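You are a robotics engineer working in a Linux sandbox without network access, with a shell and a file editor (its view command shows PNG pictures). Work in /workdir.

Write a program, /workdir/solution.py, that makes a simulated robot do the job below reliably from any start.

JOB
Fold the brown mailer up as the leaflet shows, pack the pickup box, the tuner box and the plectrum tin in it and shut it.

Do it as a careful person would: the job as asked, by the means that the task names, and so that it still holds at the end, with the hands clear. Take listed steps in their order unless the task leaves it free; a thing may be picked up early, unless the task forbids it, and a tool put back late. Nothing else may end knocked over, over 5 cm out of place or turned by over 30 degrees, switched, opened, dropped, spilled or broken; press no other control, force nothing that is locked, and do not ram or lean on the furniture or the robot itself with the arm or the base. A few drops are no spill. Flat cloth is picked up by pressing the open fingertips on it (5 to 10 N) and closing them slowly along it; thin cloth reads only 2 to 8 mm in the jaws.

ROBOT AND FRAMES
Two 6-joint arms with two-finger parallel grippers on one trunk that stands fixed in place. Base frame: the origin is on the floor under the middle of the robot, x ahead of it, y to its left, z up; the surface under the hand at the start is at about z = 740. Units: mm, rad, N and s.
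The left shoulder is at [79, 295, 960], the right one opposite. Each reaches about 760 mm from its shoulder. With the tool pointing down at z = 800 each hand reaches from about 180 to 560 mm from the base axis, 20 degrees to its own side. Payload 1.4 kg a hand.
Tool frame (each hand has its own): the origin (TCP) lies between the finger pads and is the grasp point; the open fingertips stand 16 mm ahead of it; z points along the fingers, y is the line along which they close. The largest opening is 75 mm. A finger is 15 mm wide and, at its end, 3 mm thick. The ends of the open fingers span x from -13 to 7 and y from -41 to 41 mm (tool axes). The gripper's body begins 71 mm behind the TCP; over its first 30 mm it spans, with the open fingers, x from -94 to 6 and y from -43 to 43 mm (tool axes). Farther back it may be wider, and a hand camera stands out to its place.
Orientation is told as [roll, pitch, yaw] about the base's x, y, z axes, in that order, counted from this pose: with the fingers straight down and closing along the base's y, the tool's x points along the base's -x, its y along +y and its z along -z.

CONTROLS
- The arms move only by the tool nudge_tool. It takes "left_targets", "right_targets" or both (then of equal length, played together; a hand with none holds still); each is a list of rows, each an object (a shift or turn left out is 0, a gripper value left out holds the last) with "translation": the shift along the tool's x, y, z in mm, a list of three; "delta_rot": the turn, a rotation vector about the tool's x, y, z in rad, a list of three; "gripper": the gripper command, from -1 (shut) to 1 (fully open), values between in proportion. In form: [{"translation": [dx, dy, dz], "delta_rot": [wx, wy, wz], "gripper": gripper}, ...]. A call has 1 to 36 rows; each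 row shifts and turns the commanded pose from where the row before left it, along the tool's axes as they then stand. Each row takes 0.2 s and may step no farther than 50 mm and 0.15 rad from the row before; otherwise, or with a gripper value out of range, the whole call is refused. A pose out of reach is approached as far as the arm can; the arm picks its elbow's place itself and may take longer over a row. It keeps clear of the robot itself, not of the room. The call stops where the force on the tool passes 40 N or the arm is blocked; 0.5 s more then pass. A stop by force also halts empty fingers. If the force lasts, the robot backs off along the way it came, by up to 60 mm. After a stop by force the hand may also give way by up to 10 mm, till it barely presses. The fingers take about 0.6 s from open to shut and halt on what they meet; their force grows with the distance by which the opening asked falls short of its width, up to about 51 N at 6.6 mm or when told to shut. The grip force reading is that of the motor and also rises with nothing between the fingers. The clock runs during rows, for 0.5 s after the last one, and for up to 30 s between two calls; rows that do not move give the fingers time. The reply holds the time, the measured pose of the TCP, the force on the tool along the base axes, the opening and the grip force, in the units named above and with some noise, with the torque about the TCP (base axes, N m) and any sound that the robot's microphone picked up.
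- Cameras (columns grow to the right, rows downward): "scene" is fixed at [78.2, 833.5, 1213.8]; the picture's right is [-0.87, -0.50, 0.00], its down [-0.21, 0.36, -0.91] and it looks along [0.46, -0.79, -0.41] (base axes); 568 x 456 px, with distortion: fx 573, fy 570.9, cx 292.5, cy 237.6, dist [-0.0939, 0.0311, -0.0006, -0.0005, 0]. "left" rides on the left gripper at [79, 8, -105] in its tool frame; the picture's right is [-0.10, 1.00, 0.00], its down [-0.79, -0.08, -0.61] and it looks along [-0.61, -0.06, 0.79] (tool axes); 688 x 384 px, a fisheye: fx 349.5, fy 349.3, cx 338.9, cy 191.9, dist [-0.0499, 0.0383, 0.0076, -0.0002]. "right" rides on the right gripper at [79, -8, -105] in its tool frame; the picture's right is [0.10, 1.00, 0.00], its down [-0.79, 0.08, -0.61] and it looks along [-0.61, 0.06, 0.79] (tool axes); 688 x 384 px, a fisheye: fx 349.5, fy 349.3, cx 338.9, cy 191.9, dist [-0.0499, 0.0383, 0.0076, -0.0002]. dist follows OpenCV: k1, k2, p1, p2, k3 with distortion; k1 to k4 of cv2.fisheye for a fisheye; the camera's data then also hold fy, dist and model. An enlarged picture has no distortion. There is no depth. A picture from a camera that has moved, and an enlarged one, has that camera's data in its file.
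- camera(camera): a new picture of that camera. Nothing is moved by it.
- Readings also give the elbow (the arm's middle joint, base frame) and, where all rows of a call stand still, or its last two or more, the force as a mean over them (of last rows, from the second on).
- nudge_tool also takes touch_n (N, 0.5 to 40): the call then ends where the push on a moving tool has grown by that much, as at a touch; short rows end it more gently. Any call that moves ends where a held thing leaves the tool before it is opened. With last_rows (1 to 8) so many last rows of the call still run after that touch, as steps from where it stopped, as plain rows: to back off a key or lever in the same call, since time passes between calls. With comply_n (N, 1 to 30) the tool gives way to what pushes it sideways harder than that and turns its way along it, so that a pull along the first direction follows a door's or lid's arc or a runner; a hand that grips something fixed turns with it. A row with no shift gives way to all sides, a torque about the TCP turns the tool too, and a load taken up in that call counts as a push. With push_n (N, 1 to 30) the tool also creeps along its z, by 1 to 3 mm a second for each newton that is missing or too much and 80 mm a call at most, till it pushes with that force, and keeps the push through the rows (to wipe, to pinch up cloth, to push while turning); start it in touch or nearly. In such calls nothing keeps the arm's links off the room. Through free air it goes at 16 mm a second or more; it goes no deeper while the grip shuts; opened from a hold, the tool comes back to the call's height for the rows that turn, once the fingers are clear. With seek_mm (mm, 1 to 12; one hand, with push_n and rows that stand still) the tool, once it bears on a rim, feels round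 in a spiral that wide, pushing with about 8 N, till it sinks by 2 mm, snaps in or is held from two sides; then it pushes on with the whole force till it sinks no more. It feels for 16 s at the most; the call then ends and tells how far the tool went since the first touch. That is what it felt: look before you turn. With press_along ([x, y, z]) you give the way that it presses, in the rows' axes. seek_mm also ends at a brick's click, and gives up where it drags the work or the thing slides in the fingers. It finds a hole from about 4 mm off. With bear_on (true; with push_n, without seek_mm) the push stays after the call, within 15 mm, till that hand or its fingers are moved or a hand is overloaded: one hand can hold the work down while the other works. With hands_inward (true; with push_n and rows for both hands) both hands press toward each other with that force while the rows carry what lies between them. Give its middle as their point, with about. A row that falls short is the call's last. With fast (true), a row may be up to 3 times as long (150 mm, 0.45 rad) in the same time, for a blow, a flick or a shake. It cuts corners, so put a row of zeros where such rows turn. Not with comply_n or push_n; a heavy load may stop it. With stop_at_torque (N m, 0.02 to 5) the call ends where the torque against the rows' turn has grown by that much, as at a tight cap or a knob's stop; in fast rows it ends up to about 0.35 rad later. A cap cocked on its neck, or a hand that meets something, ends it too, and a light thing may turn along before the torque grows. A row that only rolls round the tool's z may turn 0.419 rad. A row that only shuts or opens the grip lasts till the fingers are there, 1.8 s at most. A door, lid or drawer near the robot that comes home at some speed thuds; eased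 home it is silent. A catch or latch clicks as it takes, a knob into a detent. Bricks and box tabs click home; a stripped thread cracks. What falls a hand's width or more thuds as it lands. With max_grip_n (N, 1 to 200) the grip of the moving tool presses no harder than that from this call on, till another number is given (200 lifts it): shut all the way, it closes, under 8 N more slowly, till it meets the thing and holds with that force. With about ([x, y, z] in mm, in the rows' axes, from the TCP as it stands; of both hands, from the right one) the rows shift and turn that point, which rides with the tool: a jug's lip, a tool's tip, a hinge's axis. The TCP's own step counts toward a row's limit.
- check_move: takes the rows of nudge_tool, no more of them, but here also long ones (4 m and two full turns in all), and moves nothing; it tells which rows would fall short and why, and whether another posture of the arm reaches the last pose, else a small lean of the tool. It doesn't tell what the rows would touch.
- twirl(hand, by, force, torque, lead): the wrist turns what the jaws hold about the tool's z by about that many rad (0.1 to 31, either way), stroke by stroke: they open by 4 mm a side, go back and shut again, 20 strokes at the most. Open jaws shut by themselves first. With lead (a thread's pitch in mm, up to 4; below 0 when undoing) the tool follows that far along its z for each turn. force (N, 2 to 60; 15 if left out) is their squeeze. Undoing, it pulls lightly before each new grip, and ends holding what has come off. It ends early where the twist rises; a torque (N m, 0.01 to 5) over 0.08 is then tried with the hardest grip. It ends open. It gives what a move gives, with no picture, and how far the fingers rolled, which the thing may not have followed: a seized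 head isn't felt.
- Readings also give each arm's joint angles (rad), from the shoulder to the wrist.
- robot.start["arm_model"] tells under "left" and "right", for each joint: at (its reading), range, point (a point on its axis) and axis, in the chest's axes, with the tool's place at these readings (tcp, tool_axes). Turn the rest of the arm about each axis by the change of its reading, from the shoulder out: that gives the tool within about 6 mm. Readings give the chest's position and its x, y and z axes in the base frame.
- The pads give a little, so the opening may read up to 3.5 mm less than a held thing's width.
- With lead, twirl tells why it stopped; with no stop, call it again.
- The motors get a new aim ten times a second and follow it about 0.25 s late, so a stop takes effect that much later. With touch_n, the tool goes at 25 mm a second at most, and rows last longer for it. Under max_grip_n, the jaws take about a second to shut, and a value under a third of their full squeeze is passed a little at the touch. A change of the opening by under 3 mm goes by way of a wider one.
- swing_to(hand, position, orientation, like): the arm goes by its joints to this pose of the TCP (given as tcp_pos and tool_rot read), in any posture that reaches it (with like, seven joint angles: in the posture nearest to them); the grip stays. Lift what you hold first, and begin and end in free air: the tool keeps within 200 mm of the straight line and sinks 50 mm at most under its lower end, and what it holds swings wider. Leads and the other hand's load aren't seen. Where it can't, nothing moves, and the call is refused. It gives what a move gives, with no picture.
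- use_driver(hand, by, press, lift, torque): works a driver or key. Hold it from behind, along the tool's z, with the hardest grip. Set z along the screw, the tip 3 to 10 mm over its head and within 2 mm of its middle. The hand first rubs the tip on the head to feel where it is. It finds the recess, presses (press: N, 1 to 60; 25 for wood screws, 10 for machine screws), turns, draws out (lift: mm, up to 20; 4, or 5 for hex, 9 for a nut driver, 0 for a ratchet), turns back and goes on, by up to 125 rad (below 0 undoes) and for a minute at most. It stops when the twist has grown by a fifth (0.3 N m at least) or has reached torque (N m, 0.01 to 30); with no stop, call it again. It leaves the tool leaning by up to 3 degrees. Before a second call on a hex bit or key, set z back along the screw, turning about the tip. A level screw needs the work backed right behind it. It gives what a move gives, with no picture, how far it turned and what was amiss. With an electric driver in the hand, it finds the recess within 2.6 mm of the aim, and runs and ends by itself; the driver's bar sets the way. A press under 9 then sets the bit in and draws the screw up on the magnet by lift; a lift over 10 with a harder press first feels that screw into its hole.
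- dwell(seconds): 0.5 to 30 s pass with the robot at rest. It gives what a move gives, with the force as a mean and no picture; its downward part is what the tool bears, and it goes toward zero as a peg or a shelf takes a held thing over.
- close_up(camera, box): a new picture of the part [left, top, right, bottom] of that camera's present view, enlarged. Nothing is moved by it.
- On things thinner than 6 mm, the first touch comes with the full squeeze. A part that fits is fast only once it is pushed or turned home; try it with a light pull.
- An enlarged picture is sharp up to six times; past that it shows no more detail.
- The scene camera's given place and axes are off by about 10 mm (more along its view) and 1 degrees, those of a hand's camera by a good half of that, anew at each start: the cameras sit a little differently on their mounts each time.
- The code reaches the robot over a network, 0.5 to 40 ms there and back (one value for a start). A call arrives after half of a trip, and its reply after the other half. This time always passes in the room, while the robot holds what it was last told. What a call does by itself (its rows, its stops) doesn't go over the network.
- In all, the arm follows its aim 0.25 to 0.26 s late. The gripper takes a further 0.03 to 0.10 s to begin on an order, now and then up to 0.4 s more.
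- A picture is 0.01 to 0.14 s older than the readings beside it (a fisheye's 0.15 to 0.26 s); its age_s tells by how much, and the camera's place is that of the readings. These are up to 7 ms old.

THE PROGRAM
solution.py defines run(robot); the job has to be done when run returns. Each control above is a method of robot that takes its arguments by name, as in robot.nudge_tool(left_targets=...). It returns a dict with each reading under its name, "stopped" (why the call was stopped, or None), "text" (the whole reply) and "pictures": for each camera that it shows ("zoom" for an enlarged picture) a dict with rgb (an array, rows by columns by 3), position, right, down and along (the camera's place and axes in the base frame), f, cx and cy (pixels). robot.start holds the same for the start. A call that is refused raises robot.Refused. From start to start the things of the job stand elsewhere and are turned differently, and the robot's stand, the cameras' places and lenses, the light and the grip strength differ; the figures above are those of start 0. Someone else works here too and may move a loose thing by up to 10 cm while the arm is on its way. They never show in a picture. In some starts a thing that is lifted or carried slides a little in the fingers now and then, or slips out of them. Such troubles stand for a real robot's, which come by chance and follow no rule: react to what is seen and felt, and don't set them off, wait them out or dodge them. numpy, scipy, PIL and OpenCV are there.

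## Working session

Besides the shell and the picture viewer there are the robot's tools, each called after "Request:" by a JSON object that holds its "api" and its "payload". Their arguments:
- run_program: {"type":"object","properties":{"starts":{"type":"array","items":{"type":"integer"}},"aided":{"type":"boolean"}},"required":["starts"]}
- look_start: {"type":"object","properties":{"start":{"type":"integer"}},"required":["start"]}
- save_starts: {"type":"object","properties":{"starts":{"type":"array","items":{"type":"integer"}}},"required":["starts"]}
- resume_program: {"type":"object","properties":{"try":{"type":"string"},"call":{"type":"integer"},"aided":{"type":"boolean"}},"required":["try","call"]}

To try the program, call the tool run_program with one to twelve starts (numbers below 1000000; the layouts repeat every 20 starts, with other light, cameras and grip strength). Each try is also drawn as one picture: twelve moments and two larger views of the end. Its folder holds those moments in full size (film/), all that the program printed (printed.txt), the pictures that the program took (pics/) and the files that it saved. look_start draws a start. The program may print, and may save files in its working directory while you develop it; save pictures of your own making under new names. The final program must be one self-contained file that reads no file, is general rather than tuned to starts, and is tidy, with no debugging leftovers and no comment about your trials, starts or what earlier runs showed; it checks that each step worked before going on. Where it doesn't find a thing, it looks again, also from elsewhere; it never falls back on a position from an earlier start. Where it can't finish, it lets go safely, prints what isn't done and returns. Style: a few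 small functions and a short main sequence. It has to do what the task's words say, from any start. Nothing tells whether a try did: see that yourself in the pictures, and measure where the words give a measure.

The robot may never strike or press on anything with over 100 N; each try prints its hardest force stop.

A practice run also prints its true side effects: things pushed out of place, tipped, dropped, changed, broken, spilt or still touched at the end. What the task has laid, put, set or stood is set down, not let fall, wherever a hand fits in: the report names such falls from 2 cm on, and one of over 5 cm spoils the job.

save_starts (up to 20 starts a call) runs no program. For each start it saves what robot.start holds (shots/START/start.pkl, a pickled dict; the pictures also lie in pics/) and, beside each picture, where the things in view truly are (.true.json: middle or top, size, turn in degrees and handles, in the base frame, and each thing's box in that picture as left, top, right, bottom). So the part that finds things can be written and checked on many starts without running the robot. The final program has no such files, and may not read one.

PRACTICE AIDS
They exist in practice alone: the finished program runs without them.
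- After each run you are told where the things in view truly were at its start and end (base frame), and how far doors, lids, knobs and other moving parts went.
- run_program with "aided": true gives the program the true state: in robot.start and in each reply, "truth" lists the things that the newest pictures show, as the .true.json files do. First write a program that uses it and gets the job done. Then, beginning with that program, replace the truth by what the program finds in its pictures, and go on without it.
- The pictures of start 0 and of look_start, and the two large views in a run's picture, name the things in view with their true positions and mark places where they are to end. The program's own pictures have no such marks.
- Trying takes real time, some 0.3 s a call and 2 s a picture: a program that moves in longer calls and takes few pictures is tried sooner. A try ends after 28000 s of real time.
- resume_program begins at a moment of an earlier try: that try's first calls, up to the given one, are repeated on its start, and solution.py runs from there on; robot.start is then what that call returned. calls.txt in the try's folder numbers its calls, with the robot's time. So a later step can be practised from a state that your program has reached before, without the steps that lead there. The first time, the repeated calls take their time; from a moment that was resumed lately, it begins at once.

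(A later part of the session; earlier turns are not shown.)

Request:
{"api": "run_program", "payload": {"starts": [1001,2003,3005,40007,50009,60011,700012,800014,900015,116,217,319], "aided": true}}

```text
start 1001: the program ran to its end; ended at 1200 s after 602 calls; force stops 0; side effects: none; picture: runs/088_start1001/film.png
truly, at the start (base frame, mm): brown mailer middle [295.0, -7.0, 741.0], turned -94.0 degrees; pickup box middle [431.0, 192.0, 749.0], turned -141.0 degrees; brown mailer inside top [299.0, -8.0, 743.0], turned -94.0 degrees; tuner box middle [381.0, -296.0, 748.0], turned -81.0 degrees; plectrum tin middle [508.0, -230.0, 748.0], turned -123.0 degrees; brown mailer left outer wall middle [304.0, 115.0, 741.0], turned to -0.0 degrees (shut 90.0, open 0.0); brown mailer right inner wall middle [280.0, -203.0, 741.0], turned to -0.0 degrees (shut 90.0, open 0.0); brown mailer left wall top middle [306.0, 152.0, 741.0], turned to -0.0 degrees (shut 90.0, open 0.0); brown mailer left back ear middle [386.0, 94.0, 741.0], turned to 0.0 degrees (shut 90.0, open 0.0); brown mailer right wall top middle [283.0, -167.0, 741.0], turned to -0.0 degrees (shut 90.0, open 0.0); brown mailer left front ear middle [219.0, 106.0, 741.0], turned to -0.0 degrees (shut 90.0, open 0.0); brown mailer left inner wall middle [309.0, 188.0, 741.0], turned to -0.0 degrees (shut 90.0, open 0.0); brown mailer right outer wall middle [286.0, -130.0, 741.0], turned to -0.0 degrees (shut 90.0, open 0.0); brown mailer right back ear middle [370.0, -121.0, 741.0], turned to 0.0 degrees (shut 90.0, open 0.0); brown mailer back wall middle [380.0, -14.0, 741.0], turned to -0.0 degrees (shut 90.0, open 0.0); brown mailer front wall middle [210.0, -1.0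, 741.0], turned to 0.0 degrees (shut 90.0, open 0.0)
truly, at the end (base frame, mm): brown mailer middle [380.0, -26.0, 741.0], turned -91.0 degrees; pickup box middle [395.0, -28.0, 752.0], turned 88.0 degrees; brown mailer inside top [384.0, -26.0, 743.0], turned -91.0 degrees; tuner box middle [392.0, -26.0, 769.0], turned -91.0 degrees; plectrum tin middle [499.0, -175.0, 748.0], turned 138.0 degrees; brown mailer right wall top middle [378.0, -111.0, 810.0], turned to 86.5 degrees (shut 90.0, open 0.0); brown mailer right lid wing middle [436.0, -128.0, 859.0], turned to 11.0 degrees (shut 90.0, open 0.0); brown mailer left wall top middle [381.0, 59.0, 809.0], turned to 90.7 degrees (shut 90.0, open 0.0); brown mailer left lid wing middle [443.0, 75.0, 858.0], turned to 0.0 degrees (shut 90.0, open 0.0); brown mailer right outer wall middle [378.0, -115.0, 776.0], turned to 89.6 degrees (shut 90.0, open 0.0); brown mailer left outer wall middle [381.0, 62.0, 776.0], turned to 89.6 degrees (shut 90.0, open 0.0); brown mailer right inner wall middle [378.0, -108.0, 777.0], turned to 92.8 degrees (shut 90.0, open 0.0); brown mailer left inner wall middle [381.0, 55.0, 776.0], turned to 88.7 degrees (shut 90.0, open 0.0); brown mailer right back ear middle [410.0, -112.0, 776.0], turned to 89.4 degrees (shut 90.0, open 0.0); brown mailer left back ear middle [412.0, 59.0, 776.0], turned to 89.4 degrees (shut 90.0, open 0.0); brown mailer front wall middle [328.0, -25.0, 775.0], turned to 89.3 degrees (shut 90.0, open 0.0)
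truly, parts that move: brown mailer left outer wall turns from 90 (shut) to 0 (open) degrees: -0 at the start, -0 to 90.4 on the way, 89.6 at the end; brown mailer right inner wall turns from 90 (shut) to 0 (open) degrees: -0 at the start, -0.1 to 132.3 on the way, 92.8 at the end; brown mailer left wall top turns from 90 (shut) to 0 (open) degrees: -0 at the start, -1.7 to 91.2 on the way, 90.7 at the end; brown mailer left back ear turns from 90 (shut) to 0 (open) degrees: 0 at the start, -10.7 to 148.2 on the way, 89.4 at the end; brown mailer right wall top turns from 90 (shut) to 0 (open) degrees: -0 at the start, -0.1 to 88.3 on the way, 86.5 at the end; brown mailer left front ear turns from 90 (shut) to 0 (open) degrees: -0 at the start, -3 to 158.6 on the way, 89.4 at the end; brown mailer left inner wall turns from 90 (shut) to 0 (open) degrees: -0 at the start, -0.1 to 137.9 on the way, 88.7 at the end; brown mailer right outer wall turns from 90 (shut) to 0 (open) degrees: -0 at the start, -0 to 90.4 on the way, 89.6 at the end
Trouble with packing the plectrum tin: the plectrum tin could not be taken up
Trouble with packing the plectrum tin: the plectrum tin could not be taken up
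Trouble with packing the plectrum tin: the plectrum tin could not be taken up

start 2003: the program ran to its end; ended at 1105 s after 490 calls; force stops 0; side effects: none; picture: runs/088_start2003/film.png
truly, at the start (base frame, mm): brown mailer middle [311.0, 18.0, 741.0], turned -112.0 degrees; pickup box middle [516.0, 202.0, 749.0], turned -166.0 degrees; brown mailer inside top [314.0, 17.0, 743.0], turned -112.0 degrees; tuner box middle [367.0, -304.0, 748.0], turned 29.0 degrees; plectrum tin middle [393.0, -217.0, 748.0], turned 9.0 degrees; brown mailer left outer wall middle [357.0, 132.0, 741.0], turned to -0.0 degrees (shut 90.0, open 0.0); brown mailer left front ear middle [273.0, 150.0, 741.0], turned to -0.0 degrees (shut 90.0, open 0.0); brown mailer right back ear middle [348.0, -113.0, 741.0], turned to 0.0 degrees (shut 90.0, open 0.0); brown mailer right lid wing middle [429.0, -140.0, 741.0], turned to 0.0 degrees (shut 90.0, open 0.0); brown mailer left wall top middle [371.0, 166.0, 741.0], turned to -0.0 degrees (shut 90.0, open 0.0); brown mailer right inner wall middle [237.0, -164.0, 741.0], turned to -0.0 degrees (shut 90.0, open 0.0); red plug middle [383.0, -375.0, 747.0], turned -90.0 degrees; brown mailer right wall top middle [250.0, -130.0, 741.0], turned to -0.0 degrees (shut 90.0, open 0.0); brown mailer front wall middle [232.0, 50.0, 741.0], turned to 0.0 degrees (shut 90.0, open 0.0); brown mailer left inner wall middle [384.0, 200.0, 741.0], turned to -0.0 degrees (shut 90.0, open 0.0); brown mailer left back ear middle [429.0, 86.0, 741.0], turned to 0.0 degrees (shut 90.0, open 0.0)
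truly, at the end (base frame, mm): brown mailer middle [402.0, 19.0, 741.0], turned -90.0 degrees; brown mailer right wall top middle [401.0, -66.0, 810.0], turned to 84.7 degrees (shut 90.0, open 0.0); brown mailer left wall top middle [402.0, 104.0, 809.0], turned to 94.4 degrees (shut 90.0, open 0.0); brown mailer left front ear middle [372.0, 104.0, 775.0], turned to 89.8 degrees (shut 90.0, open 0.0); brown mailer right outer wall middle [401.0, -69.0, 776.0], turned to 89.6 degrees (shut 90.0, open 0.0); brown mailer left outer wall middle [402.0, 108.0, 776.0], turned to 89.6 degrees (shut 90.0, open 0.0); brown mailer right inner wall middle [401.0, -62.0, 777.0], turned to 94.6 degrees (shut 90.0, open 0.0); brown mailer right lid wing middle [403.0, -52.0, 783.0], turned to 103.2 degrees (shut 90.0, open 0.0); brown mailer left inner wall middle [402.0, 101.0, 776.0], turned to 85.0 degrees (shut 90.0, open 0.0); brown mailer left lid wing middle [404.0, 91.0, 783.0], turned to 103.1 degrees (shut 90.0, open 0.0); brown mailer lid middle [402.0, 19.0, 807.0], turned to 91.5 degrees (shut 90.0, open 0.0); brown mailer front wall middle [349.0, 19.0, 775.0], turned to 88.2 degrees (shut 90.0, open 0.0); brown mailer tuck flap middle [353.0, 19.0, 774.0], turned to 88.1 degrees (shut 90.0, open 0.0); red plug middle [383.0, -375.0, 747.0], turned -90.0 degrees; red patch lead middle [284.0, -405.0, 743.0]; teal t-shirt middle [371.0, 501.0, 784.0]
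truly, parts that move: brown mailer left outer wall turns from 90 (shut) to 0 (open) degrees: -0 at the start, -0 to 90.4 on the way, 89.6 at the end; brown mailer left front ear turns from 90 (shut) to 0 (open) degrees: -0 at the start, -3.5 to 159.9 on the way, 89.8 at the end; brown mailer right back ear turns from 90 (shut) to 0 (open) degrees: 0 at the start, -24.8 to 142.5 on the way, 89.5 at the end; brown mailer right lid wing turns from 90 (shut) to 0 (open) degrees: 0 at the start, 0 to 172 on the way, 103.2 at the end; brown mailer left wall top turns from 90 (shut) to 0 (open) degrees: -0 at the start, -0 to 98 on the way, 94.4 at the end; brown mailer right inner wall turns from 90 (shut) to 0 (open) degrees: -0 at the start, -0 to 133 on the way, 94.6 at the end; brown mailer right wall top turns from 90 (shut) to 0 (open) degrees: -0 at the start, -0.1 to 88.7 on the way, 84.7 at the end; brown mailer front wall turns from 90 (shut) to 0 (open) degrees: 0 at the start, 0 to 136.4 on the way, 88.2 at the end

start 3005: the program ran to its end; ended at 1094 s after 481 calls; force stops 0; side effects: none; picture: runs/088_start3005/film.png
truly, at the start (base frame, mm): brown mailer middle [351.0, 14.0, 741.0], turned -78.0 degrees; pickup box middle [577.0, 213.0, 749.0], turned -113.0 degrees; brown mailer inside top [355.0, 14.0, 743.0], turned -78.0 degrees; tuner box middle [424.0, -273.0, 748.0], turned -86.0 degrees; plectrum tin middle [563.0, -224.0, 748.0], turned 77.0 degrees; brown mailer right inner wall middle [393.0, -178.0, 741.0], turned to -0.0 degrees (shut 90.0, open 0.0); brown mailer right wall top middle [385.0, -143.0, 741.0], turned to -0.0 degrees (shut 90.0, open 0.0); brown mailer right outer wall middle [377.0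, -106.0, 741.0], turned to -0.0 degrees (shut 90.0, open 0.0); brown mailer right front ear middle [292.0, -110.0, 741.0], turned to -0.0 degrees (shut 90.0, open 0.0); brown mailer left front ear middle [246.0, 101.0, 741.0], turned to -0.0 degrees (shut 90.0, open 0.0); brown mailer front wall middle [268.0, -5.0, 741.0], turned to 0.0 degrees (shut 90.0, open 0.0); brown mailer left outer wall middle [325.0, 133.0, 741.0], turned to -0.0 degrees (shut 90.0, open 0.0); brown mailer right back ear middle [456.0, -74.0, 741.0], turned to 0.0 degrees (shut 90.0, open 0.0); brown mailer left wall top middle [317.0, 170.0, 741.0], turned to -0.0 degrees (shut 90.0, open 0.0); brown mailer left inner wall middle [309.0, 205.0, 741.0], turned to -0.0 degrees (shut 90.0, open 0.0); red plug middle [383.0, -425.0, 747.0], turned -90.0 degrees
truly, at the end (base frame, mm): brown mailer middle [385.0, -33.0, 741.0], turned -89.0 degrees; brown mailer left wall top middle [384.0, 52.0, 809.0], turned to 94.0 degrees (shut 90.0, open 0.0); brown mailer right wall top middle [386.0, -118.0, 810.0], turned to 89.6 degrees (shut 90.0, open 0.0); brown mailer right front ear middle [356.0, -118.0, 775.0], turned to 89.4 degrees (shut 90.0, open 0.0); brown mailer left outer wall middle [384.0, 56.0, 776.0], turned to 89.6 degrees (shut 90.0, open 0.0); brown mailer left inner wall middle [384.0, 49.0, 776.0], turned to 85.4 degrees (shut 90.0, open 0.0); brown mailer right outer wall middle [386.0, -121.0, 776.0], turned to 89.6 degrees (shut 90.0, open 0.0); brown mailer left lid wing middle [387.0, 38.0, 783.0], turned to 103.1 degrees (shut 90.0, open 0.0); brown mailer right inner wall middle [386.0, -114.0, 776.0], turned to 89.8 degrees (shut 90.0, open 0.0); brown mailer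 right lid wing middle [389.0, -104.0, 783.0], turned to 103.1 degrees (shut 90.0, open 0.0); brown mailer lid middle [386.0, -33.0, 807.0], turned to 92.2 degrees (shut 90.0, open 0.0); brown mailer front wall middle [332.0, -34.0, 775.0], turned to 88.2 degrees (shut 90.0, open 0.0); brown mailer tuck flap middle [337.0, -34.0, 774.0], turned to 87.3 degrees (shut 90.0, open 0.0); brown mailer back wall middle [436.0, -32.0, 776.0], turned to 90.4 degrees (shut 90.0, open 0.0); red plug middle [383.0, -425.0, 747.0], turned -90.0 degrees; red patch lead middle [284.0, -455.0, 743.0]
truly, parts that move: brown mailer right inner wall turns from 90 (shut) to 0 (open) degrees: -0 at the start, -0.1 to 136.3 on the way, 89.8 at the end; brown mailer right wall top turns from 90 (shut) to 0 (open) degrees: -0 at the start, -0 to 91.3 on the way, 89.6 at the end; brown mailer right outer wall turns from 90 (shut) to 0 (open) degrees: -0 at the start, -0 to 90.4 on the way, 89.6 at the end; brown mailer right front ear turns from 90 (shut) to 0 (open) degrees: -0 at the start, -4.7 to 152 on the way, 89.4 at the end; brown mailer left front ear turns from 90 (shut) to 0 (open) degrees: -0 at the start, -4.7 to 157.9 on the way, 89.4 at the end; brown mailer front wall turns from 90 (shut) to 0 (open) degrees: 0 at the start, 0 to 137.2 on the way, 88.2 at the end; brown mailer left outer wall turns from 90 (shut) to 0 (open) degrees: -0 at the start, -0.1 to 90.4 on the way, 89.6 at the end; brown mailer right back ear turns from 90 (shut) to 0 (open) degrees: 0 at the start, -17.4 to 140.8 on the way, 89.4 at the end

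start 40007: the program ran to its end; ended at 1119 s after 504 calls; force stops 0; side effects: none; picture: runs/088_start40007/film.png
truly, at the start (base frame, mm): brown mailer middle [371.0, -60.0, 741.0], turned -84.0 degrees; pickup box middle [613.0, 226.0, 749.0], turned -120.0 degrees; brown mailer inside top [374.0, -60.0, 743.0], turned -84.0 degrees; tuner box middle [579.0, -242.0, 748.0], turned -23.0 degrees; plectrum tin middle [673.0, -204.0, 748.0], turned -109.0 degrees; brown mailer right outer wall middle [382.0, -182.0, 741.0], turned to -0.0 degrees (shut 90.0, open 0.0); brown mailer left inner wall middle [352.0, 135.0, 741.0], turned to -0.0 degrees (shut 90.0, open 0.0); brown mailer left wall top middle [355.0, 99.0, 741.0], turned to -0.0 degrees (shut 90.0, open 0.0); brown mailer right wall top middle [386.0, -219.0, 741.0], turned to -0.0 degrees (shut 90.0, open 0.0); brown mailer right front ear middle [297.0, -175.0, 741.0], turned to -0.0 degrees (shut 90.0, open 0.0); brown mailer left outer wall middle [359.0, 62.0, 741.0], turned to -0.0 degrees (shut 90.0, open 0.0); brown mailer right inner wall middle [389.0, -255.0, 741.0], turned to -0.0 degrees (shut 90.0, open 0.0); brown mailer left front ear middle [276.0, 39.0, 741.0], turned to -0.0 degrees (shut 90.0, open 0.0); brown mailer right back ear middle [465.0, -159.0, 741.0], turned to 0.0 degrees (shut 90.0, open 0.0); brown mailer front wall middle [286.0, -68.0, 741.0], turned to 0.0 degrees (shut 90.0, open 0.0); brown mailer left back ear middle [444.0, 55.0, 741.0], turned to 0.0 degrees (shut 90.0, open 0.0)
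truly, at the end (base frame, mm): brown mailer middle [395.0, 3.0, 741.0], turned -94.0 degrees; brown mailer right wall top middle [390.0, -82.0, 810.0], turned to 89.5 degrees (shut 90.0, open 0.0); brown mailer left wall top middle [401.0, 88.0, 809.0], turned to 93.1 degrees (shut 90.0, open 0.0); brown mailer right outer wall middle [390.0, -85.0, 776.0], turned to 89.6 degrees (shut 90.0, open 0.0); brown mailer right inner wall middle [390.0, -78.0, 776.0], turned to 89.9 degrees (shut 90.0, open 0.0); brown mailer left outer wall middle [401.0, 91.0, 776.0], turned to 89.6 degrees (shut 90.0, open 0.0); brown mailer right lid wing middle [393.0, -68.0, 783.0], turned to 103.2 degrees (shut 90.0, open 0.0); brown mailer left inner wall middle [401.0, 84.0, 776.0], turned to 86.2 degrees (shut 90.0, open 0.0); brown mailer left lid wing middle [402.0, 74.0, 783.0], turned to 103.2 degrees (shut 90.0, open 0.0); brown mailer lid middle [396.0, 3.0, 807.0], turned to 91.5 degrees (shut 90.0, open 0.0); brown mailer front wall middle [344.0, 6.0, 775.0], turned to 89.2 degrees (shut 90.0, open 0.0); brown mailer back wall middle [446.0, 0.0, 776.0], turned to 91.1 degrees (shut 90.0, open 0.0); red plug middle [433.0, -375.0, 747.0], turned -90.0 degrees; red patch lead middle [334.0, -405.0, 743.0]; red plug middle [433.0, -435.0, 747.0], turned -90.0 degrees; teal t-shirt middle [421.0, 501.0, 784.0]
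truly, parts that move: brown mailer right outer wall turns from 90 (shut) to 0 (open) degrees: -0 at the start, -0 to 90.5 on the way, 89.6 at the end; brown mailer left inner wall turns from 90 (shut) to 0 (open) degrees: -0 at the start, -0.1 to 135.3 on the way, 86.2 at the end; brown mailer left wall top turns from 90 (shut) to 0 (open) degrees: -0 at the start, -0.1 to 94.3 on the way, 93.1 at the end; brown mailer right wall top turns from 90 (shut) to 0 (open) degrees: -0 at the start, -0 to 91.8 on the way, 89.5 at the end; brown mailer right front ear turns from 90 (shut) to 0 (open) degrees: -0 at the start, -1.4 to 157.6 on the way, 89.5 at the end; brown mailer left outer wall turns from 90 (shut) to 0 (open) degrees: -0 at the start, -0 to 90.4 on the way, 89.6 at the end; brown mailer right inner wall turns from 90 (shut) to 0 (open) degrees: -0 at the start, -0 to 135.9 on the way, 89.9 at the end; brown mailer left front ear turns from 90 (shut) to 0 (open) degrees: -0 at the start, -1.4 to 156.6 on the way, 89.8 at the end
Trouble with packing the plectrum tin: stopped in row 14 (right hand): the arm was blocked; the commanded pose is now the measured one

start 50009: the program ran to its end; ended at 1148 s after 498 calls; force stops 0; side effects: none; picture: runs/088_start50009/film.png
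truly, at the start (base frame, mm): brown mailer middle [267.0, 1.0, 741.0], turned -107.0 degrees; pickup box middle [424.0, 263.0, 749.0], turned 32.0 degrees; brown mailer inside top [271.0, 0.0, 743.0], turned -107.0 degrees; tuner box middle [600.0, -200.0, 748.0], turned 57.0 degrees; plectrum tin middle [346.0, -235.0, 748.0], turned 17.0 degrees; brown mailer right lid wing middle [399.0, -146.0, 741.0], turned to 0.0 degrees (shut 90.0, open 0.0); brown mailer right back ear middle [316.0, -127.0, 741.0], turned to 0.0 degrees (shut 90.0, open 0.0); brown mailer right wall top middle [221.0, -152.0, 741.0], turned to -0.0 degrees (shut 90.0, open 0.0); brown mailer right outer wall middle [231.0, -117.0, 741.0], turned to -0.0 degrees (shut 90.0, open 0.0); red plug middle [333.0, -325.0, 747.0], turned -90.0 degrees; brown mailer right inner wall middle [210.0, -187.0, 741.0], turned to -0.0 degrees (shut 90.0, open 0.0); brown mailer lid middle [429.0, -49.0, 741.0], turned to -0.0 degrees (shut 90.0, open 0.0); brown mailer back wall middle [349.0, -24.0, 741.0], turned to -0.0 degrees (shut 90.0, open 0.0); brown mailer left outer wall middle [303.0, 118.0, 741.0], turned to -0.0 degrees (shut 90.0, open 0.0); brown mailer left front ear middle [218.0, 128.0, 741.0], turned to -0.0 degrees (shut 90.0, open 0.0); brown mailer left wall top middle [314.0, 154.0, 741.0], turned to -0.0 degrees (shut 90.0, open 0.0)
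truly, at the end (base frame, mm): brown mailer middle [405.0, 81.0, 741.0], turned -97.0 degrees; brown mailer right wall top middle [394.0, -3.0, 810.0], turned to 89.3 degrees (shut 90.0, open 0.0); brown mailer left wall top middle [415.0, 166.0, 809.0], turned to 92.7 degrees (shut 90.0, open 0.0); brown mailer left front ear middle [385.0, 169.0, 775.0], turned to 90.0 degrees (shut 90.0, open 0.0); brown mailer right outer wall middle [393.0, -7.0, 776.0], turned to 89.6 degrees (shut 90.0, open 0.0); brown mailer right inner wall middle [394.0, 0.0, 776.0], turned to 90.1 degrees (shut 90.0, open 0.0); brown mailer right lid wing middle [398.0, 10.0, 783.0], turned to 103.1 degrees (shut 90.0, open 0.0); brown mailer left outer wall middle [416.0, 169.0, 776.0], turned to 89.6 degrees (shut 90.0, open 0.0); brown mailer left inner wall middle [415.0, 162.0, 776.0], turned to 86.7 degrees (shut 90.0, open 0.0); brown mailer left lid wing middle [415.0, 152.0, 783.0], turned to 103.2 degrees (shut 90.0, open 0.0); brown mailer lid middle [405.0, 81.0, 807.0], turned to 91.4 degrees (shut 90.0, open 0.0); brown mailer front wall middle [352.0, 88.0, 775.0], turned to 87.7 degrees (shut 90.0, open 0.0); brown mailer tuck flap middle [356.0, 87.0, 775.0], turned to 88.1 degrees (shut 90.0, open 0.0); brown mailer back wall middle [455.0, 75.0, 776.0], turned to 91.1 degrees (shut 90.0, open 0.0); red plug middle [333.0, -325.0, 747.0], turned -90.0 degrees; teal t-shirt middle [321.0, 551.0, 784.0]
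truly, parts that move: brown mailer right lid wing turns from 90 (shut) to 0 (open) degrees: 0 at the start, -6.4 to 172 on the way, 103.1 at the end; brown mailer right back ear turns from 90 (shut) to 0 (open) degrees: 0 at the start, -29.7 to 139.1 on the way, 89.5 at the end; brown mailer right wall top turns from 90 (shut) to 0 (open) degrees: -0 at the start, -0.1 to 95.8 on the way, 89.3 at the end; brown mailer right outer wall turns from 90 (shut) to 0 (open) degrees: -0 at the start, -0 to 90.4 on the way, 89.6 at the end; brown mailer right inner wall turns from 90 (shut) to 0 (open) degrees: -0 at the start, -0 to 108.7 on the way, 90.1 at the end; brown mailer lid turns from 90 (shut) to 0 (open) degrees: -0 at the start, -17.3 to 91.5 on the way, 91.4 at the end; brown mailer back wall turns from 90 (shut) to 0 (open) degrees: -0 at the start, -0.1 to 147.6 on the way, 91.1 at the end; brown mailer left outer wall turns from 90 (shut) to 0 (open) degrees: -0 at the start, -0 to 90.4 on the way, 89.6 at the end

start 60011: the program ran to its end; ended at 1113 s after 481 calls; force stops 1, the hardest at 40 N; side effects: none; picture: runs/088_start60011/film.png
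truly, at the start (base frame, mm): brown mailer middle [306.0, 58.0, 741.0], turned -89.0 degrees; pickup box middle [563.0, 291.0, 749.0], turned -32.0 degrees; brown mailer inside top [310.0, 58.0, 743.0], turned -89.0 degrees; tuner box middle [446.0, -137.0, 748.0], turned -48.0 degrees; plectrum tin middle [472.0, -229.0, 748.0], turned -157.0 degrees; brown mailer right inner wall middle [311.0, -138.0, 741.0], turned to -0.0 degrees (shut 90.0, open 0.0); brown mailer right wall top middle [310.0, -102.0, 741.0], turned to -0.0 degrees (shut 90.0, open 0.0); brown mailer right outer wall middle [309.0, -65.0, 741.0], turned to -0.0 degrees (shut 90.0, open 0.0); brown mailer right back ear middle [393.0, -48.0, 741.0], turned to 0.0 degrees (shut 90.0, open 0.0); red plug middle [383.0, -325.0, 747.0], turned -90.0 degrees; brown mailer right lid wing middle [477.0, -40.0, 741.0], turned to 0.0 degrees (shut 90.0, open 0.0); brown mailer right front ear middle [225.0, -52.0, 741.0], turned to -0.0 degrees (shut 90.0, open 0.0); brown mailer left outer wall middle [303.0, 180.0, 741.0], turned to -0.0 degrees (shut 90.0, open 0.0); brown mailer left wall top middle [302.0, 218.0, 741.0], turned to -0.0 degrees (shut 90.0, open 0.0); red patch lead middle [284.0, -355.0, 743.0]; brown mailer left front ear middle [219.0, 163.0, 741.0], turned to -0.0 degrees (shut 90.0, open 0.0)
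truly, at the end (base frame, mm): brown mailer middle [401.0, 64.0, 741.0], turned -93.0 degrees; brown mailer right wall top middle [397.0, -21.0, 809.0], turned to 90.4 degrees (shut 90.0, open 0.0); brown mailer left wall top middle [406.0, 149.0, 809.0], turned to 92.7 degrees (shut 90.0, open 0.0); brown mailer left front ear middle [376.0, 150.0, 775.0], turned to 89.9 degrees (shut 90.0, open 0.0); brown mailer right outer wall middle [397.0, -24.0, 776.0], turned to 89.6 degrees (shut 90.0, open 0.0); brown mailer right inner wall middle [397.0, -17.0, 776.0], turned to 88.9 degrees (shut 90.0, open 0.0); brown mailer right lid wing middle [400.0, -7.0, 783.0], turned to 103.2 degrees (shut 90.0, open 0.0); brown mailer left outer wall middle [406.0, 152.0, 776.0], turned to 89.6 degrees (shut 90.0, open 0.0); brown mailer left inner wall middle [406.0, 145.0, 776.0], turned to 86.7 degrees (shut 90.0, open 0.0); brown mailer left lid wing middle [407.0, 135.0, 783.0], turned to 103.2 degrees (shut 90.0, open 0.0); brown mailer lid middle [402.0, 64.0, 807.0], turned to 91.5 degrees (shut 90.0, open 0.0); brown mailer front wall middle [349.0, 67.0, 775.0], turned to 88.8 degrees (shut 90.0, open 0.0); brown mailer tuck flap middle [353.0, 66.0, 774.0], turned to 88.1 degrees (shut 90.0, open 0.0); brown mailer back wall middle [452.0, 61.0, 776.0], turned to 91.1 degrees (shut 90.0, open 0.0); red plug middle [383.0, -325.0, 747.0], turned -90.0 degrees; red patch lead middle [284.0, -355.0, 743.0]
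truly, parts that move: brown mailer right inner wall turns from 90 (shut) to 0 (open) degrees: -0 at the start, -0 to 134.9 on the way, 88.9 at the end; brown mailer right wall top turns from 90 (shut) to 0 (open) degrees: -0 at the start, -0 to 93.1 on the way, 90.4 at the end; brown mailer right outer wall turns from 90 (shut) to 0 (open) degrees: -0 at the start, -0 to 90.4 on the way, 89.6 at the end; brown mailer right back ear turns from 90 (shut) to 0 (open) degrees: 0 at the start, -28.1 to 145.9 on the way, 89.5 at the end; brown mailer right lid wing turns from 90 (shut) to 0 (open) degrees: 0 at the start, -0.3 to 172 on the way, 103.2 at the end; brown mailer right front ear turns from 90 (shut) to 0 (open) degrees: -0 at the start, -4.4 to 157 on the way, 89.4 at the end; brown mailer left outer wall turns from 90 (shut) to 0 (open) degrees: -0 at the start, -0 to 90.4 on the way, 89.6 at the end; brown mailer left wall top turns from 90 (shut) to 0 (open) degrees: -0 at the start, -0.1 to 94.3 on the way, 92.7 at the end
Trouble with the front wall: stopped in row 8 (left hand): the force on the tool passed its limit at 40 N (the readings are from after the stop); the commanded pose is now the measured one

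start 700012: the program ran to its end; ended at 1071 s after 471 calls; force stops 0; side effects: none; picture: runs/088_start700012/film.png
truly, at the start (base frame, mm): brown mailer middle [317.0, -33.0, 741.0], turned -92.0 degrees; pickup box middle [497.0, 174.0, 749.0], turned -105.0 degrees; brown mailer inside top [321.0, -33.0, 743.0], turned -92.0 degrees; tuner box middle [376.0, -358.0, 748.0], turned -161.0 degrees; plectrum tin middle [565.0, -305.0, 748.0], turned -151.0 degrees; brown mailer left outer wall middle [321.0, 89.0, 741.0], turned to -0.0 degrees (shut 90.0, open 0.0); brown mailer left wall top middle [323.0, 127.0, 741.0], turned to -0.0 degrees (shut 90.0, open 0.0); brown mailer left back ear middle [405.0, 71.0, 741.0], turned to 0.0 degrees (shut 90.0, open 0.0); brown mailer left front ear middle [237.0, 78.0, 741.0], turned to -0.0 degrees (shut 90.0, open 0.0); brown mailer left inner wall middle [324.0, 163.0, 741.0], turned to -0.0 degrees (shut 90.0, open 0.0); brown mailer back wall middle [402.0, -37.0, 741.0], turned to -0.0 degrees (shut 90.0, open 0.0); brown mailer front wall middle [231.0, -30.0, 741.0], turned to 0.0 degrees (shut 90.0, open 0.0); brown mailer left lid wing middle [489.0, 62.0, 741.0], turned to 0.0 degrees (shut 90.0, open 0.0); brown mailer right inner wall middle [309.0, -229.0, 741.0], turned to -0.0 degrees (shut 90.0, open 0.0); brown mailer right wall top middle [310.0, -193.0, 741.0], turned to -0.0 degrees (shut 90.0, open 0.0); brown mailer lid middle [486.0, -40.0, 741.0], turned to -0.0 degrees (shut 90.0, open 0.0)
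truly, at the end (base frame, mm): brown mailer middle [399.0, -23.0, 741.0], turned -93.0 degrees; brown mailer right wall top middle [395.0, -108.0, 810.0], turned to 87.7 degrees (shut 90.0, open 0.0); brown mailer left wall top middle [403.0, 62.0, 809.0], turned to 94.3 degrees (shut 90.0, open 0.0); brown mailer left front ear middle [373.0, 63.0, 775.0], turned to 89.6 degrees (shut 90.0, open 0.0); brown mailer right front ear middle [365.0, -107.0, 775.0], turned to 89.4 degrees (shut 90.0, open 0.0); brown mailer right outer wall middle [395.0, -112.0, 776.0], turned to 89.6 degrees (shut 90.0, open 0.0); brown mailer left outer wall middle [403.0, 65.0, 776.0], turned to 89.6 degrees (shut 90.0, open 0.0); brown mailer right inner wall middle [395.0, -105.0, 777.0], turned to 91.7 degrees (shut 90.0, open 0.0); brown mailer left inner wall middle [403.0, 58.0, 776.0], turned to 85.1 degrees (shut 90.0, open 0.0); brown mailer right lid wing middle [398.0, -95.0, 783.0], turned to 103.2 degrees (shut 90.0, open 0.0); brown mailer left lid wing middle [404.0, 48.0, 783.0], turned to 103.2 degrees (shut 90.0, open 0.0); brown mailer lid middle [399.0, -23.0, 807.0], turned to 91.4 degrees (shut 90.0, open 0.0); brown mailer front wall middle [346.0, -21.0, 775.0], turned to 87.7 degrees (shut 90.0, open 0.0); brown mailer tuck flap middle [350.0, -21.0, 775.0], turned to 88.1 degrees (shut 90.0, open 0.0); brown mailer back wall middle [450.0, -26.0, 776.0], turned to 91.1 degrees (shut 90.0, open 0.0); red plug middle [333.0, -425.0, 747.0], turned -90.0 degrees
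truly, parts that move: brown mailer left outer wall turns from 90 (shut) to 0 (open) degrees: -0 at the start, -0 to 90.4 on the way, 89.6 at the end; brown mailer left wall top turns from 90 (shut) to 0 (open) degrees: -0 at the start, -0.1 to 98.5 on the way, 94.3 at the end; brown mailer left back ear turns from 90 (shut) to 0 (open) degrees: 0 at the start, -23.8 to 148.7 on the way, 89.5 at the end; brown mailer left front ear turns from 90 (shut) to 0 (open) degrees: -0 at the start, -5.9 to 161.1 on the way, 89.6 at the end; brown mailer left inner wall turns from 90 (shut) to 0 (open) degrees: -0 at the start, -0.1 to 109.1 on the way, 85.1 at the end; brown mailer back wall turns from 90 (shut) to 0 (open) degrees: -0 at the start, -0.1 to 145.1 on the way, 91.1 at the end; brown mailer front wall turns from 90 (shut) to 0 (open) degrees: 0 at the start, 0 to 137.9 on the way, 87.7 at the end; brown mailer left lid wing turns from 90 (shut) to 0 (open) degrees: 0 at the start, -1.1 to 172 on the way, 103.2 at the end

start 800014: the program ran to its end; ended at 1004 s after 419 calls; force stops 0; side effects: none; picture: runs/088_start800014/film.png
truly, at the start (base frame, mm): brown mailer middle [406.0, -94.0, 741.0], turned -76.0 degrees; pickup box middle [557.0, 149.0, 749.0], turned 29.0 degrees; brown mailer inside top [410.0, -93.0, 743.0], turned -76.0 degrees; tuner box middle [555.0, -321.0, 748.0], turned 82.0 degrees; plectrum tin middle [648.0, -288.0, 748.0], turned -26.0 degrees; brown mailer left front ear middle [298.0, -10.0, 741.0], turned to -0.0 degrees (shut 90.0, open 0.0); brown mailer right front ear middle [351.0, -219.0, 741.0], turned to -0.0 degrees (shut 90.0, open 0.0); brown mailer left wall top middle [367.0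, 61.0, 741.0], turned to -0.0 degrees (shut 90.0, open 0.0); brown mailer left outer wall middle [376.0, 25.0, 741.0], turned to -0.0 degrees (shut 90.0, open 0.0); brown mailer left inner wall middle [358.0, 97.0, 741.0], turned to -0.0 degrees (shut 90.0, open 0.0); brown mailer right wall top middle [445.0, -249.0, 741.0], turned to -0.0 degrees (shut 90.0, open 0.0); brown mailer right inner wall middle [454.0, -284.0, 741.0], turned to -0.0 degrees (shut 90.0, open 0.0); brown mailer right outer wall middle [436.0, -212.0, 741.0], turned to -0.0 degrees (shut 90.0, open 0.0); brown mailer front wall middle [323.0, -114.0, 741.0], turned to 0.0 degrees (shut 90.0, open 0.0); red plug middle [433.0, -425.0, 747.0], turned -90.0 degrees; red patch lead middle [334.0, -455.0, 743.0]
truly, at the end (base frame, mm): brown mailer middle [394.0, -62.0, 741.0], turned -54.0 degrees; pickup box middle [403.0, -55.0, 752.0], turned -57.0 degrees; brown mailer inside top [397.0, -60.0, 743.0], turned -54.0 degrees; tuner box middle [400.0, -54.0, 769.0], turned -58.0 degrees; plectrum tin middle [400.0, -55.0, 786.0], turned 122.0 degrees; brown mailer left lid wing middle [381.0, 52.0, 860.0], turned to 22.0 degrees (shut 90.0, open 0.0); brown mailer left wall top middle [344.0, 7.0, 809.0], turned to 91.1 degrees (shut 90.0, open 0.0); brown mailer left back ear middle [370.0, 25.0, 776.0], turned to 89.4 degrees (shut 90.0, open 0.0); brown mailer left outer wall middle [342.0, 10.0, 776.0], turned to 89.6 degrees (shut 90.0, open 0.0); brown mailer left inner wall middle [347.0, 4.0, 776.0], turned to 88.3 degrees (shut 90.0, open 0.0); brown mailer tuck flap middle [458.0, -16.0, 938.0], turned to -0.2 degrees (shut 90.0, open 0.0); brown mailer lid middle [447.0, -24.0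, 859.0], turned to -5.2 degrees (shut 90.0, open 0.0); brown mailer right wall top middle [444.0, -131.0, 810.0], turned to 89.1 degrees (shut 90.0, open 0.0); brown mailer right front ear middle [421.0, -148.0, 774.0], turned to 89.5 degrees (shut 90.0, open 0.0); brown mailer front wall middle [352.0, -92.0, 775.0], turned to 90.2 degrees (shut 90.0, open 0.0); brown mailer right inner wall middle [442.0, -128.0, 776.0], turned to 90.3 degrees (shut 90.0, open 0.0)
truly, parts that move: brown mailer left front ear turns from 90 (shut) to 0 (open) degrees: -0 at the start, -2.1 to 153.8 on the way, 89.5 at the end; brown mailer right front ear turns from 90 (shut) to 0 (open) degrees: -0 at the start, -2.1 to 153.5 on the way, 89.5 at the end; brown mailer left wall top turns from 90 (shut) to 0 (open) degrees: -0 at the start, -0.1 to 91.8 on the way, 91.1 at the end; brown mailer left outer wall turns from 90 (shut) to 0 (open) degrees: -0 at the start, -0 to 90.4 on the way, 89.6 at the end; brown mailer left inner wall turns from 90 (shut) to 0 (open) degrees: -0 at the start, -0 to 134 on the way, 88.3 at the end; brown mailer right wall top turns from 90 (shut) to 0 (open) degrees: -0 at the start, -0 to 90.7 on the way, 89.1 at the end; brown mailer right inner wall turns from 90 (shut) to 0 (open) degrees: -0 at the start, -0 to 134.4 on the way, 90.3 at the end; brown mailer right outer wall turns from 90 (shut) to 0 (open) degrees: -0 at the start, -0 to 90.4 on the way, 89.6 at the end
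Trouble with the lid's wings: the right hand cannot reach [ 526. -148.  873.]
Trouble with the lid's wings: the right hand cannot reach [ 511. -162.  876.]

start 900015: the program ran to its end; ended at 1095 s after 479 calls; force stops 0; side effects: none; picture: runs/088_start900015/film.png
truly, at the start (base frame, mm): brown mailer middle [315.0, -21.0, 741.0], turned -71.0 degrees; pickup box middle [466.0, 276.0, 749.0], turned 121.0 degrees; brown mailer inside top [319.0, -20.0, 743.0], turned -71.0 degrees; tuner box middle [484.0, -162.0, 748.0], turned -4.0 degrees; plectrum tin middle [591.0, -224.0, 748.0], turned -114.0 degrees; white plug middle [373.0, -566.0, 745.0], turned -90.0 degrees; yellow plug middle [373.0, -505.0, 745.0], turned -90.0 degrees; yellow power lead middle [284.0, -475.0, 743.0]; brown mailer left outer wall middle [275.0, 94.0, 741.0], turned to -0.0 degrees (shut 90.0, open 0.0); yellow plug middle [373.0, -445.0, 745.0], turned -90.0 degrees; brown mailer left front ear middle [200.0, 53.0, 741.0], turned to -0.0 degrees (shut 90.0, open 0.0); brown mailer left wall top middle [263.0, 130.0, 741.0], turned to -0.0 degrees (shut 90.0, open 0.0); brown mailer left inner wall middle [251.0, 164.0, 741.0], turned to -0.0 degrees (shut 90.0, open 0.0); brown mailer left back ear middle [359.0, 108.0, 741.0], turned to 0.0 degrees (shut 90.0, open 0.0); brown mailer front wall middle [234.0, -49.0, 741.0], turned to 0.0 degrees (shut 90.0, open 0.0); red plug middle [383.0, -385.0, 747.0], turned -90.0 degrees
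truly, at the end (base frame, mm): brown mailer middle [375.0, 44.0, 741.0], turned -90.0 degrees; brown mailer left wall top middle [375.0, 129.0, 809.0], turned to 93.1 degrees (shut 90.0, open 0.0); brown mailer right wall top middle [375.0, -41.0, 809.0], turned to 91.2 degrees (shut 90.0, open 0.0); brown mailer left outer wall middle [375.0, 133.0, 776.0], turned to 89.6 degrees (shut 90.0, open 0.0); brown mailer right outer wall middle [375.0, -44.0, 776.0], turned to 89.6 degrees (shut 90.0, open 0.0); brown mailer left inner wall middle [375.0, 126.0, 776.0], turned to 86.3 degrees (shut 90.0, open 0.0); brown mailer left lid wing middle [377.0, 116.0, 783.0], turned to 103.3 degrees (shut 90.0, open 0.0); brown mailer right inner wall middle [375.0, -37.0, 776.0], turned to 88.2 degrees (shut 90.0, open 0.0); brown mailer right lid wing middle [377.0, -27.0, 783.0], turned to 103.2 degrees (shut 90.0, open 0.0); brown mailer lid middle [376.0, 44.0, 807.0], turned to 92.2 degrees (shut 90.0, open 0.0); brown mailer front wall middle [323.0, 44.0, 775.0], turned to 89.7 degrees (shut 90.0, open 0.0); brown mailer tuck flap middle [326.0, 44.0, 774.0], turned to 87.4 degrees (shut 90.0, open 0.0); brown mailer back wall middle [426.0, 44.0, 776.0], turned to 90.4 degrees (shut 90.0, open 0.0); red plug middle [383.0, -325.0, 747.0], turned -90.0 degrees; red patch lead middle [284.0, -355.0, 743.0]; red plug middle [383.0, -385.0, 747.0], turned -90.0 degrees
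truly, parts that move: brown mailer left outer wall turns from 90 (shut) to 0 (open) degrees: -0 at the start, -0 to 90.4 on the way, 89.6 at the end; brown mailer left front ear turns from 90 (shut) to 0 (open) degrees: -0 at the start, -6.4 to 156.2 on the way, 89.8 at the end; brown mailer left wall top turns from 90 (shut) to 0 (open) degrees: -0 at the start, -0 to 94.3 on the way, 93.1 at the end; brown mailer left inner wall turns from 90 (shut) to 0 (open) degrees: -0 at the start, -0 to 135.3 on the way, 86.3 at the end; brown mailer left back ear turns from 90 (shut) to 0 (open) degrees: 0 at the start, -22.4 to 141.3 on the way, 89.5 at the end; brown mailer front wall turns from 90 (shut) to 0 (open) degrees: 0 at the start, 0 to 138.1 on the way, 89.7 at the end; brown mailer right inner wall turns from 90 (shut) to 0 (open) degrees: -0 at the start, -0 to 102.7 on the way, 88.2 at the end; brown mailer right wall top turns from 90 (shut) to 0 (open) degrees: -0 at the start, -0 to 96.9 on the way, 91.2 at the end

start 116: the program ran to its end; ended at 1091 s after 481 calls; force stops 0; side effects: none; picture: runs/088_start116/film.png
truly, at the start (base frame, mm): brown mailer middle [309.0, 84.0, 741.0], turned -96.0 degrees; pickup box middle [484.0, 276.0, 749.0], turned -115.0 degrees; brown mailer inside top [313.0, 83.0, 743.0], turned -96.0 degrees; tuner box middle [464.0, -130.0, 748.0], turned 97.0 degrees; plectrum tin middle [571.0, -206.0, 748.0], turned 114.0 degrees; brown mailer left outer wall middle [322.0, 206.0, 741.0], turned to -0.0 degrees (shut 90.0, open 0.0); brown mailer left wall top middle [326.0, 243.0, 741.0], turned to -0.0 degrees (shut 90.0, open 0.0); brown mailer left back ear middle [404.0, 182.0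, 741.0], turned to 0.0 degrees (shut 90.0, open 0.0); brown mailer left inner wall middle [330.0, 279.0, 741.0], turned to -0.0 degrees (shut 90.0, open 0.0); brown mailer left front ear middle [237.0, 200.0, 741.0], turned to -0.0 degrees (shut 90.0, open 0.0); brown mailer right inner wall middle [287.0, -111.0, 741.0], turned to -0.0 degrees (shut 90.0, open 0.0); brown mailer right wall top middle [291.0, -75.0, 741.0], turned to -0.0 degrees (shut 90.0, open 0.0); brown mailer back wall middle [394.0, 74.0, 741.0], turned to -0.0 degrees (shut 90.0, open 0.0); brown mailer right outer wall middle [295.0, -38.0, 741.0], turned to -0.0 degrees (shut 90.0, open 0.0); brown mailer left lid wing middle [488.0, 167.0, 741.0], turned to 0.0 degrees (shut 90.0, open 0.0); brown mailer front wall middle [224.0, 93.0, 741.0], turned to 0.0 degrees (shut 90.0, open 0.0)
truly, at the end (base frame, mm): brown mailer middle [397.0, 68.0, 741.0], turned -94.0 degrees; brown mailer right wall top middle [392.0, -17.0, 810.0], turned to 89.9 degrees (shut 90.0, open 0.0); brown mailer left wall top middle [402.0, 153.0, 809.0], turned to 92.8 degrees (shut 90.0, open 0.0); brown mailer right front ear middle [363.0, -15.0, 774.0], turned to 89.5 degrees (shut 90.0, open 0.0); brown mailer right outer wall middle [392.0, -20.0, 776.0], turned to 89.6 degrees (shut 90.0, open 0.0); brown mailer left outer wall middle [403.0, 157.0, 776.0], turned to 89.6 degrees (shut 90.0, open 0.0); brown mailer right inner wall middle [392.0, -13.0, 776.0], turned to 89.5 degrees (shut 90.0, open 0.0); brown mailer right lid wing middle [395.0, -3.0, 783.0], turned to 103.2 degrees (shut 90.0, open 0.0); brown mailer left inner wall middle [402.0, 150.0, 776.0], turned to 86.6 degrees (shut 90.0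, open 0.0); brown mailer left lid wing middle [404.0, 139.0, 783.0], turned to 103.2 degrees (shut 90.0, open 0.0); brown mailer lid middle [398.0, 68.0, 807.0], turned to 91.6 degrees (shut 90.0, open 0.0); brown mailer front wall middle [345.0, 72.0, 775.0], turned to 89.4 degrees (shut 90.0, open 0.0); brown mailer tuck flap middle [348.0, 71.0, 774.0], turned to 88.0 degrees (shut 90.0, open 0.0); brown mailer back wall middle [448.0, 65.0, 776.0], turned to 91.0 degrees (shut 90.0, open 0.0); red plug middle [333.0, -325.0, 747.0], turned -90.0 degrees; red patch lead middle [234.0, -355.0, 743.0]
truly, parts that move: brown mailer left outer wall turns from 90 (shut) to 0 (open) degrees: -0 at the start, -0 to 90.4 on the way, 89.6 at the end; brown mailer left wall top turns from 90 (shut) to 0 (open) degrees: -0 at the start, -0 to 94.3 on the way, 92.8 at the end; brown mailer left back ear turns from 90 (shut) to 0 (open) degrees: 0 at the start, -25.9 to 151.2 on the way, 89.7 at the end; brown mailer left inner wall turns from 90 (shut) to 0 (open) degrees: -0 at the start, -0 to 137.6 on the way, 86.6 at the end; brown mailer left front ear turns from 90 (shut) to 0 (open) degrees: -0 at the start, -4.2 to 160.6 on the way, 90 at the end; brown mailer right inner wall turns from 90 (shut) to 0 (open) degrees: -0 at the start, -0 to 108.9 on the way, 89.5 at the end; brown mailer right wall top turns from 90 (shut) to 0 (open) degrees: -0 at the start, -0.1 to 96.9 on the way, 89.9 at the end; brown mailer back wall turns from 90 (shut) to 0 (open) degrees: -0 at the start, -0.1 to 145.9 on the way, 91 at the end

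start 217: the program ran to its end; ended at 1065 s after 471 calls; force stops 0; side effects: none; picture: runs/088_start217/film.png
truly, at the start (base frame, mm): brown mailer middle [281.0, 31.0, 741.0], turned -97.0 degrees; pickup box middle [490.0, 221.0, 749.0], turned -110.0 degrees; brown mailer inside top [285.0, 31.0, 743.0], turned -97.0 degrees; tuner box middle [310.0, -313.0, 748.0], turned 168.0 degrees; plectrum tin middle [494.0, -204.0, 748.0], turned 118.0 degrees; brown mailer right wall top middle [261.0, -127.0, 741.0], turned to -0.0 degrees (shut 90.0, open 0.0); brown mailer right inner wall middle [257.0, -164.0, 741.0], turned to -0.0 degrees (shut 90.0, open 0.0); brown mailer right outer wall middle [266.0, -90.0, 741.0], turned to -0.0 degrees (shut 90.0, open 0.0); brown mailer right back ear middle [351.0, -86.0, 741.0], turned to 0.0 degrees (shut 90.0, open 0.0); brown mailer left front ear middle [212.0, 149.0, 741.0], turned to -0.0 degrees (shut 90.0, open 0.0); brown mailer left outer wall middle [297.0, 153.0, 741.0], turned to -0.0 degrees (shut 90.0, open 0.0); brown mailer front wall middle [197.0, 42.0, 741.0], turned to 0.0 degrees (shut 90.0, open 0.0); brown mailer left wall top middle [302.0, 190.0, 741.0], turned to -0.0 degrees (shut 90.0, open 0.0); brown mailer right lid wing middle [436.0, -91.0, 741.0], turned to 0.0 degrees (shut 90.0, open 0.0); brown mailer right front ear middle [184.0, -65.0, 741.0], turned to -0.0 degrees (shut 90.0, open 0.0); brown mailer left back ear middle [378.0, 127.0, 741.0], turned to 0.0 degrees (shut 90.0, open 0.0)
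truly, at the end (base frame, mm): brown mailer middle [395.0, 25.0, 741.0], turned -92.0 degrees; brown mailer right wall top middle [393.0, -60.0, 810.0], turned to 87.8 degrees (shut 90.0, open 0.0); brown mailer left wall top middle [398.0, 111.0, 809.0], turned to 92.8 degrees (shut 90.0, open 0.0); brown mailer right outer wall middle [392.0, -63.0, 776.0], turned to 89.6 degrees (shut 90.0, open 0.0); brown mailer left outer wall middle [398.0, 114.0, 776.0], turned to 89.6 degrees (shut 90.0, open 0.0); brown mailer right inner wall middle [393.0, -56.0, 777.0], turned to 91.6 degrees (shut 90.0, open 0.0); brown mailer left inner wall middle [398.0, 107.0, 776.0], turned to 86.6 degrees (shut 90.0, open 0.0); brown mailer left lid wing middle [400.0, 97.0, 783.0], turned to 103.2 degrees (shut 90.0, open 0.0); brown mailer right lid wing middle [395.0, -46.0, 783.0], turned to 103.2 degrees (shut 90.0, open 0.0); brown mailer lid middle [396.0, 25.0, 807.0], turned to 91.5 degrees (shut 90.0, open 0.0); brown mailer front wall middle [343.0, 27.0, 775.0], turned to 88.6 degrees (shut 90.0, open 0.0); brown mailer tuck flap middle [346.0, 27.0, 774.0], turned to 88.1 degrees (shut 90.0, open 0.0); brown mailer back wall middle [446.0, 24.0, 776.0], turned to 91.1 degrees (shut 90.0, open 0.0); red plug middle [333.0, -375.0, 747.0], turned -90.0 degrees; red patch lead middle [234.0, -405.0, 743.0]; teal t-shirt middle [321.0, 501.0, 784.0]
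truly, parts that move: brown mailer right wall top turns from 90 (shut) to 0 (open) degrees: -0 at the start, -0.1 to 88.6 on the way, 87.8 at the end; brown mailer right inner wall turns from 90 (shut) to 0 (open) degrees: -0 at the start, -0 to 110.9 on the way, 91.6 at the end; brown mailer right outer wall turns from 90 (shut) to 0 (open) degrees: -0 at the start, -0 to 90.4 on the way, 89.6 at the end; brown mailer right back ear turns from 90 (shut) to 0 (open) degrees: 0 at the start, -24.9 to 140.1 on the way, 89.5 at the end; brown mailer left front ear turns from 90 (shut) to 0 (open) degrees: -0 at the start, -5.1 to 159.2 on the way, 90 at the end; brown mailer left outer wall turns from 90 (shut) to 0 (open) degrees: -0 at the start, -0 to 90.4 on the way, 89.6 at the end; brown mailer front wall turns from 90 (shut) to 0 (open) degrees: 0 at the start, 0 to 137.4 on the way, 88.6 at the end; brown mailer left wall top turns from 90 (shut) to 0 (open) degrees: -0 at the start, -0 to 94.3 on the way, 92.8 at the end

start 319: the program ran to its end; ended at 1121 s after 499 calls; force stops 0; side effects: none; picture: runs/088_start319/film.png
truly, at the start (base frame, mm): brown mailer middle [289.0, 92.0, 741.0], turned -102.0 degrees; pickup box middle [528.0, 280.0, 749.0], turned -129.0 degrees; brown mailer inside top [293.0, 91.0, 743.0], turned -102.0 degrees; tuner box middle [362.0, -179.0, 748.0], turned -133.0 degrees; plectrum tin middle [504.0, -154.0, 748.0], turned -39.0 degrees; brown mailer left outer wall middle [313.0, 212.0, 741.0], turned to -0.0 degrees (shut 90.0, open 0.0); brown mailer left wall top middle [320.0, 248.0, 741.0], turned to -0.0 degrees (shut 90.0, open 0.0); brown mailer left back ear middle [392.0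, 180.0, 741.0], turned to 0.0 degrees (shut 90.0, open 0.0); brown mailer left inner wall middle [328.0, 284.0, 741.0], turned to -0.0 degrees (shut 90.0, open 0.0); brown mailer left front ear middle [228.0, 214.0, 741.0], turned to -0.0 degrees (shut 90.0, open 0.0); yellow plug middle [323.0, -445.0, 745.0], turned -90.0 degrees; yellow power lead middle [235.0, -475.0, 743.0]; red plug middle [333.0, -385.0, 747.0], turned -90.0 degrees; yellow plug middle [323.0, -505.0, 745.0], turned -90.0 degrees; brown mailer back wall middle [373.0, 75.0, 741.0], turned to -0.0 degrees (shut 90.0, open 0.0); red patch lead middle [234.0, -355.0, 743.0]
truly, at the end (base frame, mm): brown mailer middle [391.0, 69.0, 741.0], turned -91.0 degrees; brown mailer left wall top middle [392.0, 155.0, 809.0], turned to 93.2 degrees (shut 90.0, open 0.0); brown mailer right wall top middle [389.0, -16.0, 810.0], turned to 88.5 degrees (shut 90.0, open 0.0); brown mailer left front ear middle [363.0, 155.0, 775.0], turned to 89.6 degrees (shut 90.0, open 0.0); brown mailer left outer wall middle [393.0, 158.0, 776.0], turned to 89.6 degrees (shut 90.0, open 0.0); brown mailer right outer wall middle [389.0, -19.0, 776.0], turned to 89.6 degrees (shut 90.0, open 0.0); brown mailer left inner wall middle [392.0, 151.0, 776.0], turned to 86.2 degrees (shut 90.0, open 0.0); brown mailer right inner wall middle [389.0, -12.0, 777.0], turned to 90.9 degrees (shut 90.0, open 0.0); brown mailer left lid wing middle [395.0, 141.0, 783.0], turned to 103.1 degrees (shut 90.0, open 0.0); brown mailer right lid wing middle [392.0, -2.0, 783.0], turned to 103.1 degrees (shut 90.0, open 0.0); brown mailer lid middle [392.0, 69.0, 807.0], turned to 92.1 degrees (shut 90.0, open 0.0); brown mailer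 front wall middle [338.0, 70.0, 775.0], turned to 88.3 degrees (shut 90.0, open 0.0); brown mailer tuck flap middle [342.0, 70.0, 774.0], turned to 87.4 degrees (shut 90.0, open 0.0); brown mailer back wall middle [442.0, 68.0, 776.0], turned to 90.5 degrees (shut 90.0, open 0.0); red plug middle [333.0, -325.0, 747.0], turned -90.0 degrees; red patch lead middle [234.0, -355.0, 743.0]
truly, parts that move: brown mailer left outer wall turns from 90 (shut) to 0 (open) degrees: -0 at the start, -0 to 90.4 on the way, 89.6 at the end; brown mailer left wall top turns from 90 (shut) to 0 (open) degrees: -0 at the start, -0 to 94.3 on the way, 93.2 at the end; brown mailer left back ear turns from 90 (shut) to 0 (open) degrees: 0 at the start, -27.2 to 152.4 on the way, 89.5 at the end; brown mailer left inner wall turns from 90 (shut) to 0 (open) degrees: -0 at the start, -0 to 137.5 on the way, 86.2 at the end; brown mailer left front ear turns from 90 (shut) to 0 (open) degrees: -0 at the start, -3.5 to 153.8 on the way, 89.6 at the end; brown mailer back wall turns from 90 (shut) to 0 (open) degrees: -0 at the start, -0.1 to 146.3 on the way, 90.5 at the end; brown mailer right back ear turns from 90 (shut) to 0 (open) degrees: 0 at the start, -27.2 to 141.4 on the way, 89.4 at the end; brown mailer lid turns from 90 (shut) to 0 (open) degrees: -0 at the start, -17 to 92.4 on the way, 92.1 at the end
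```

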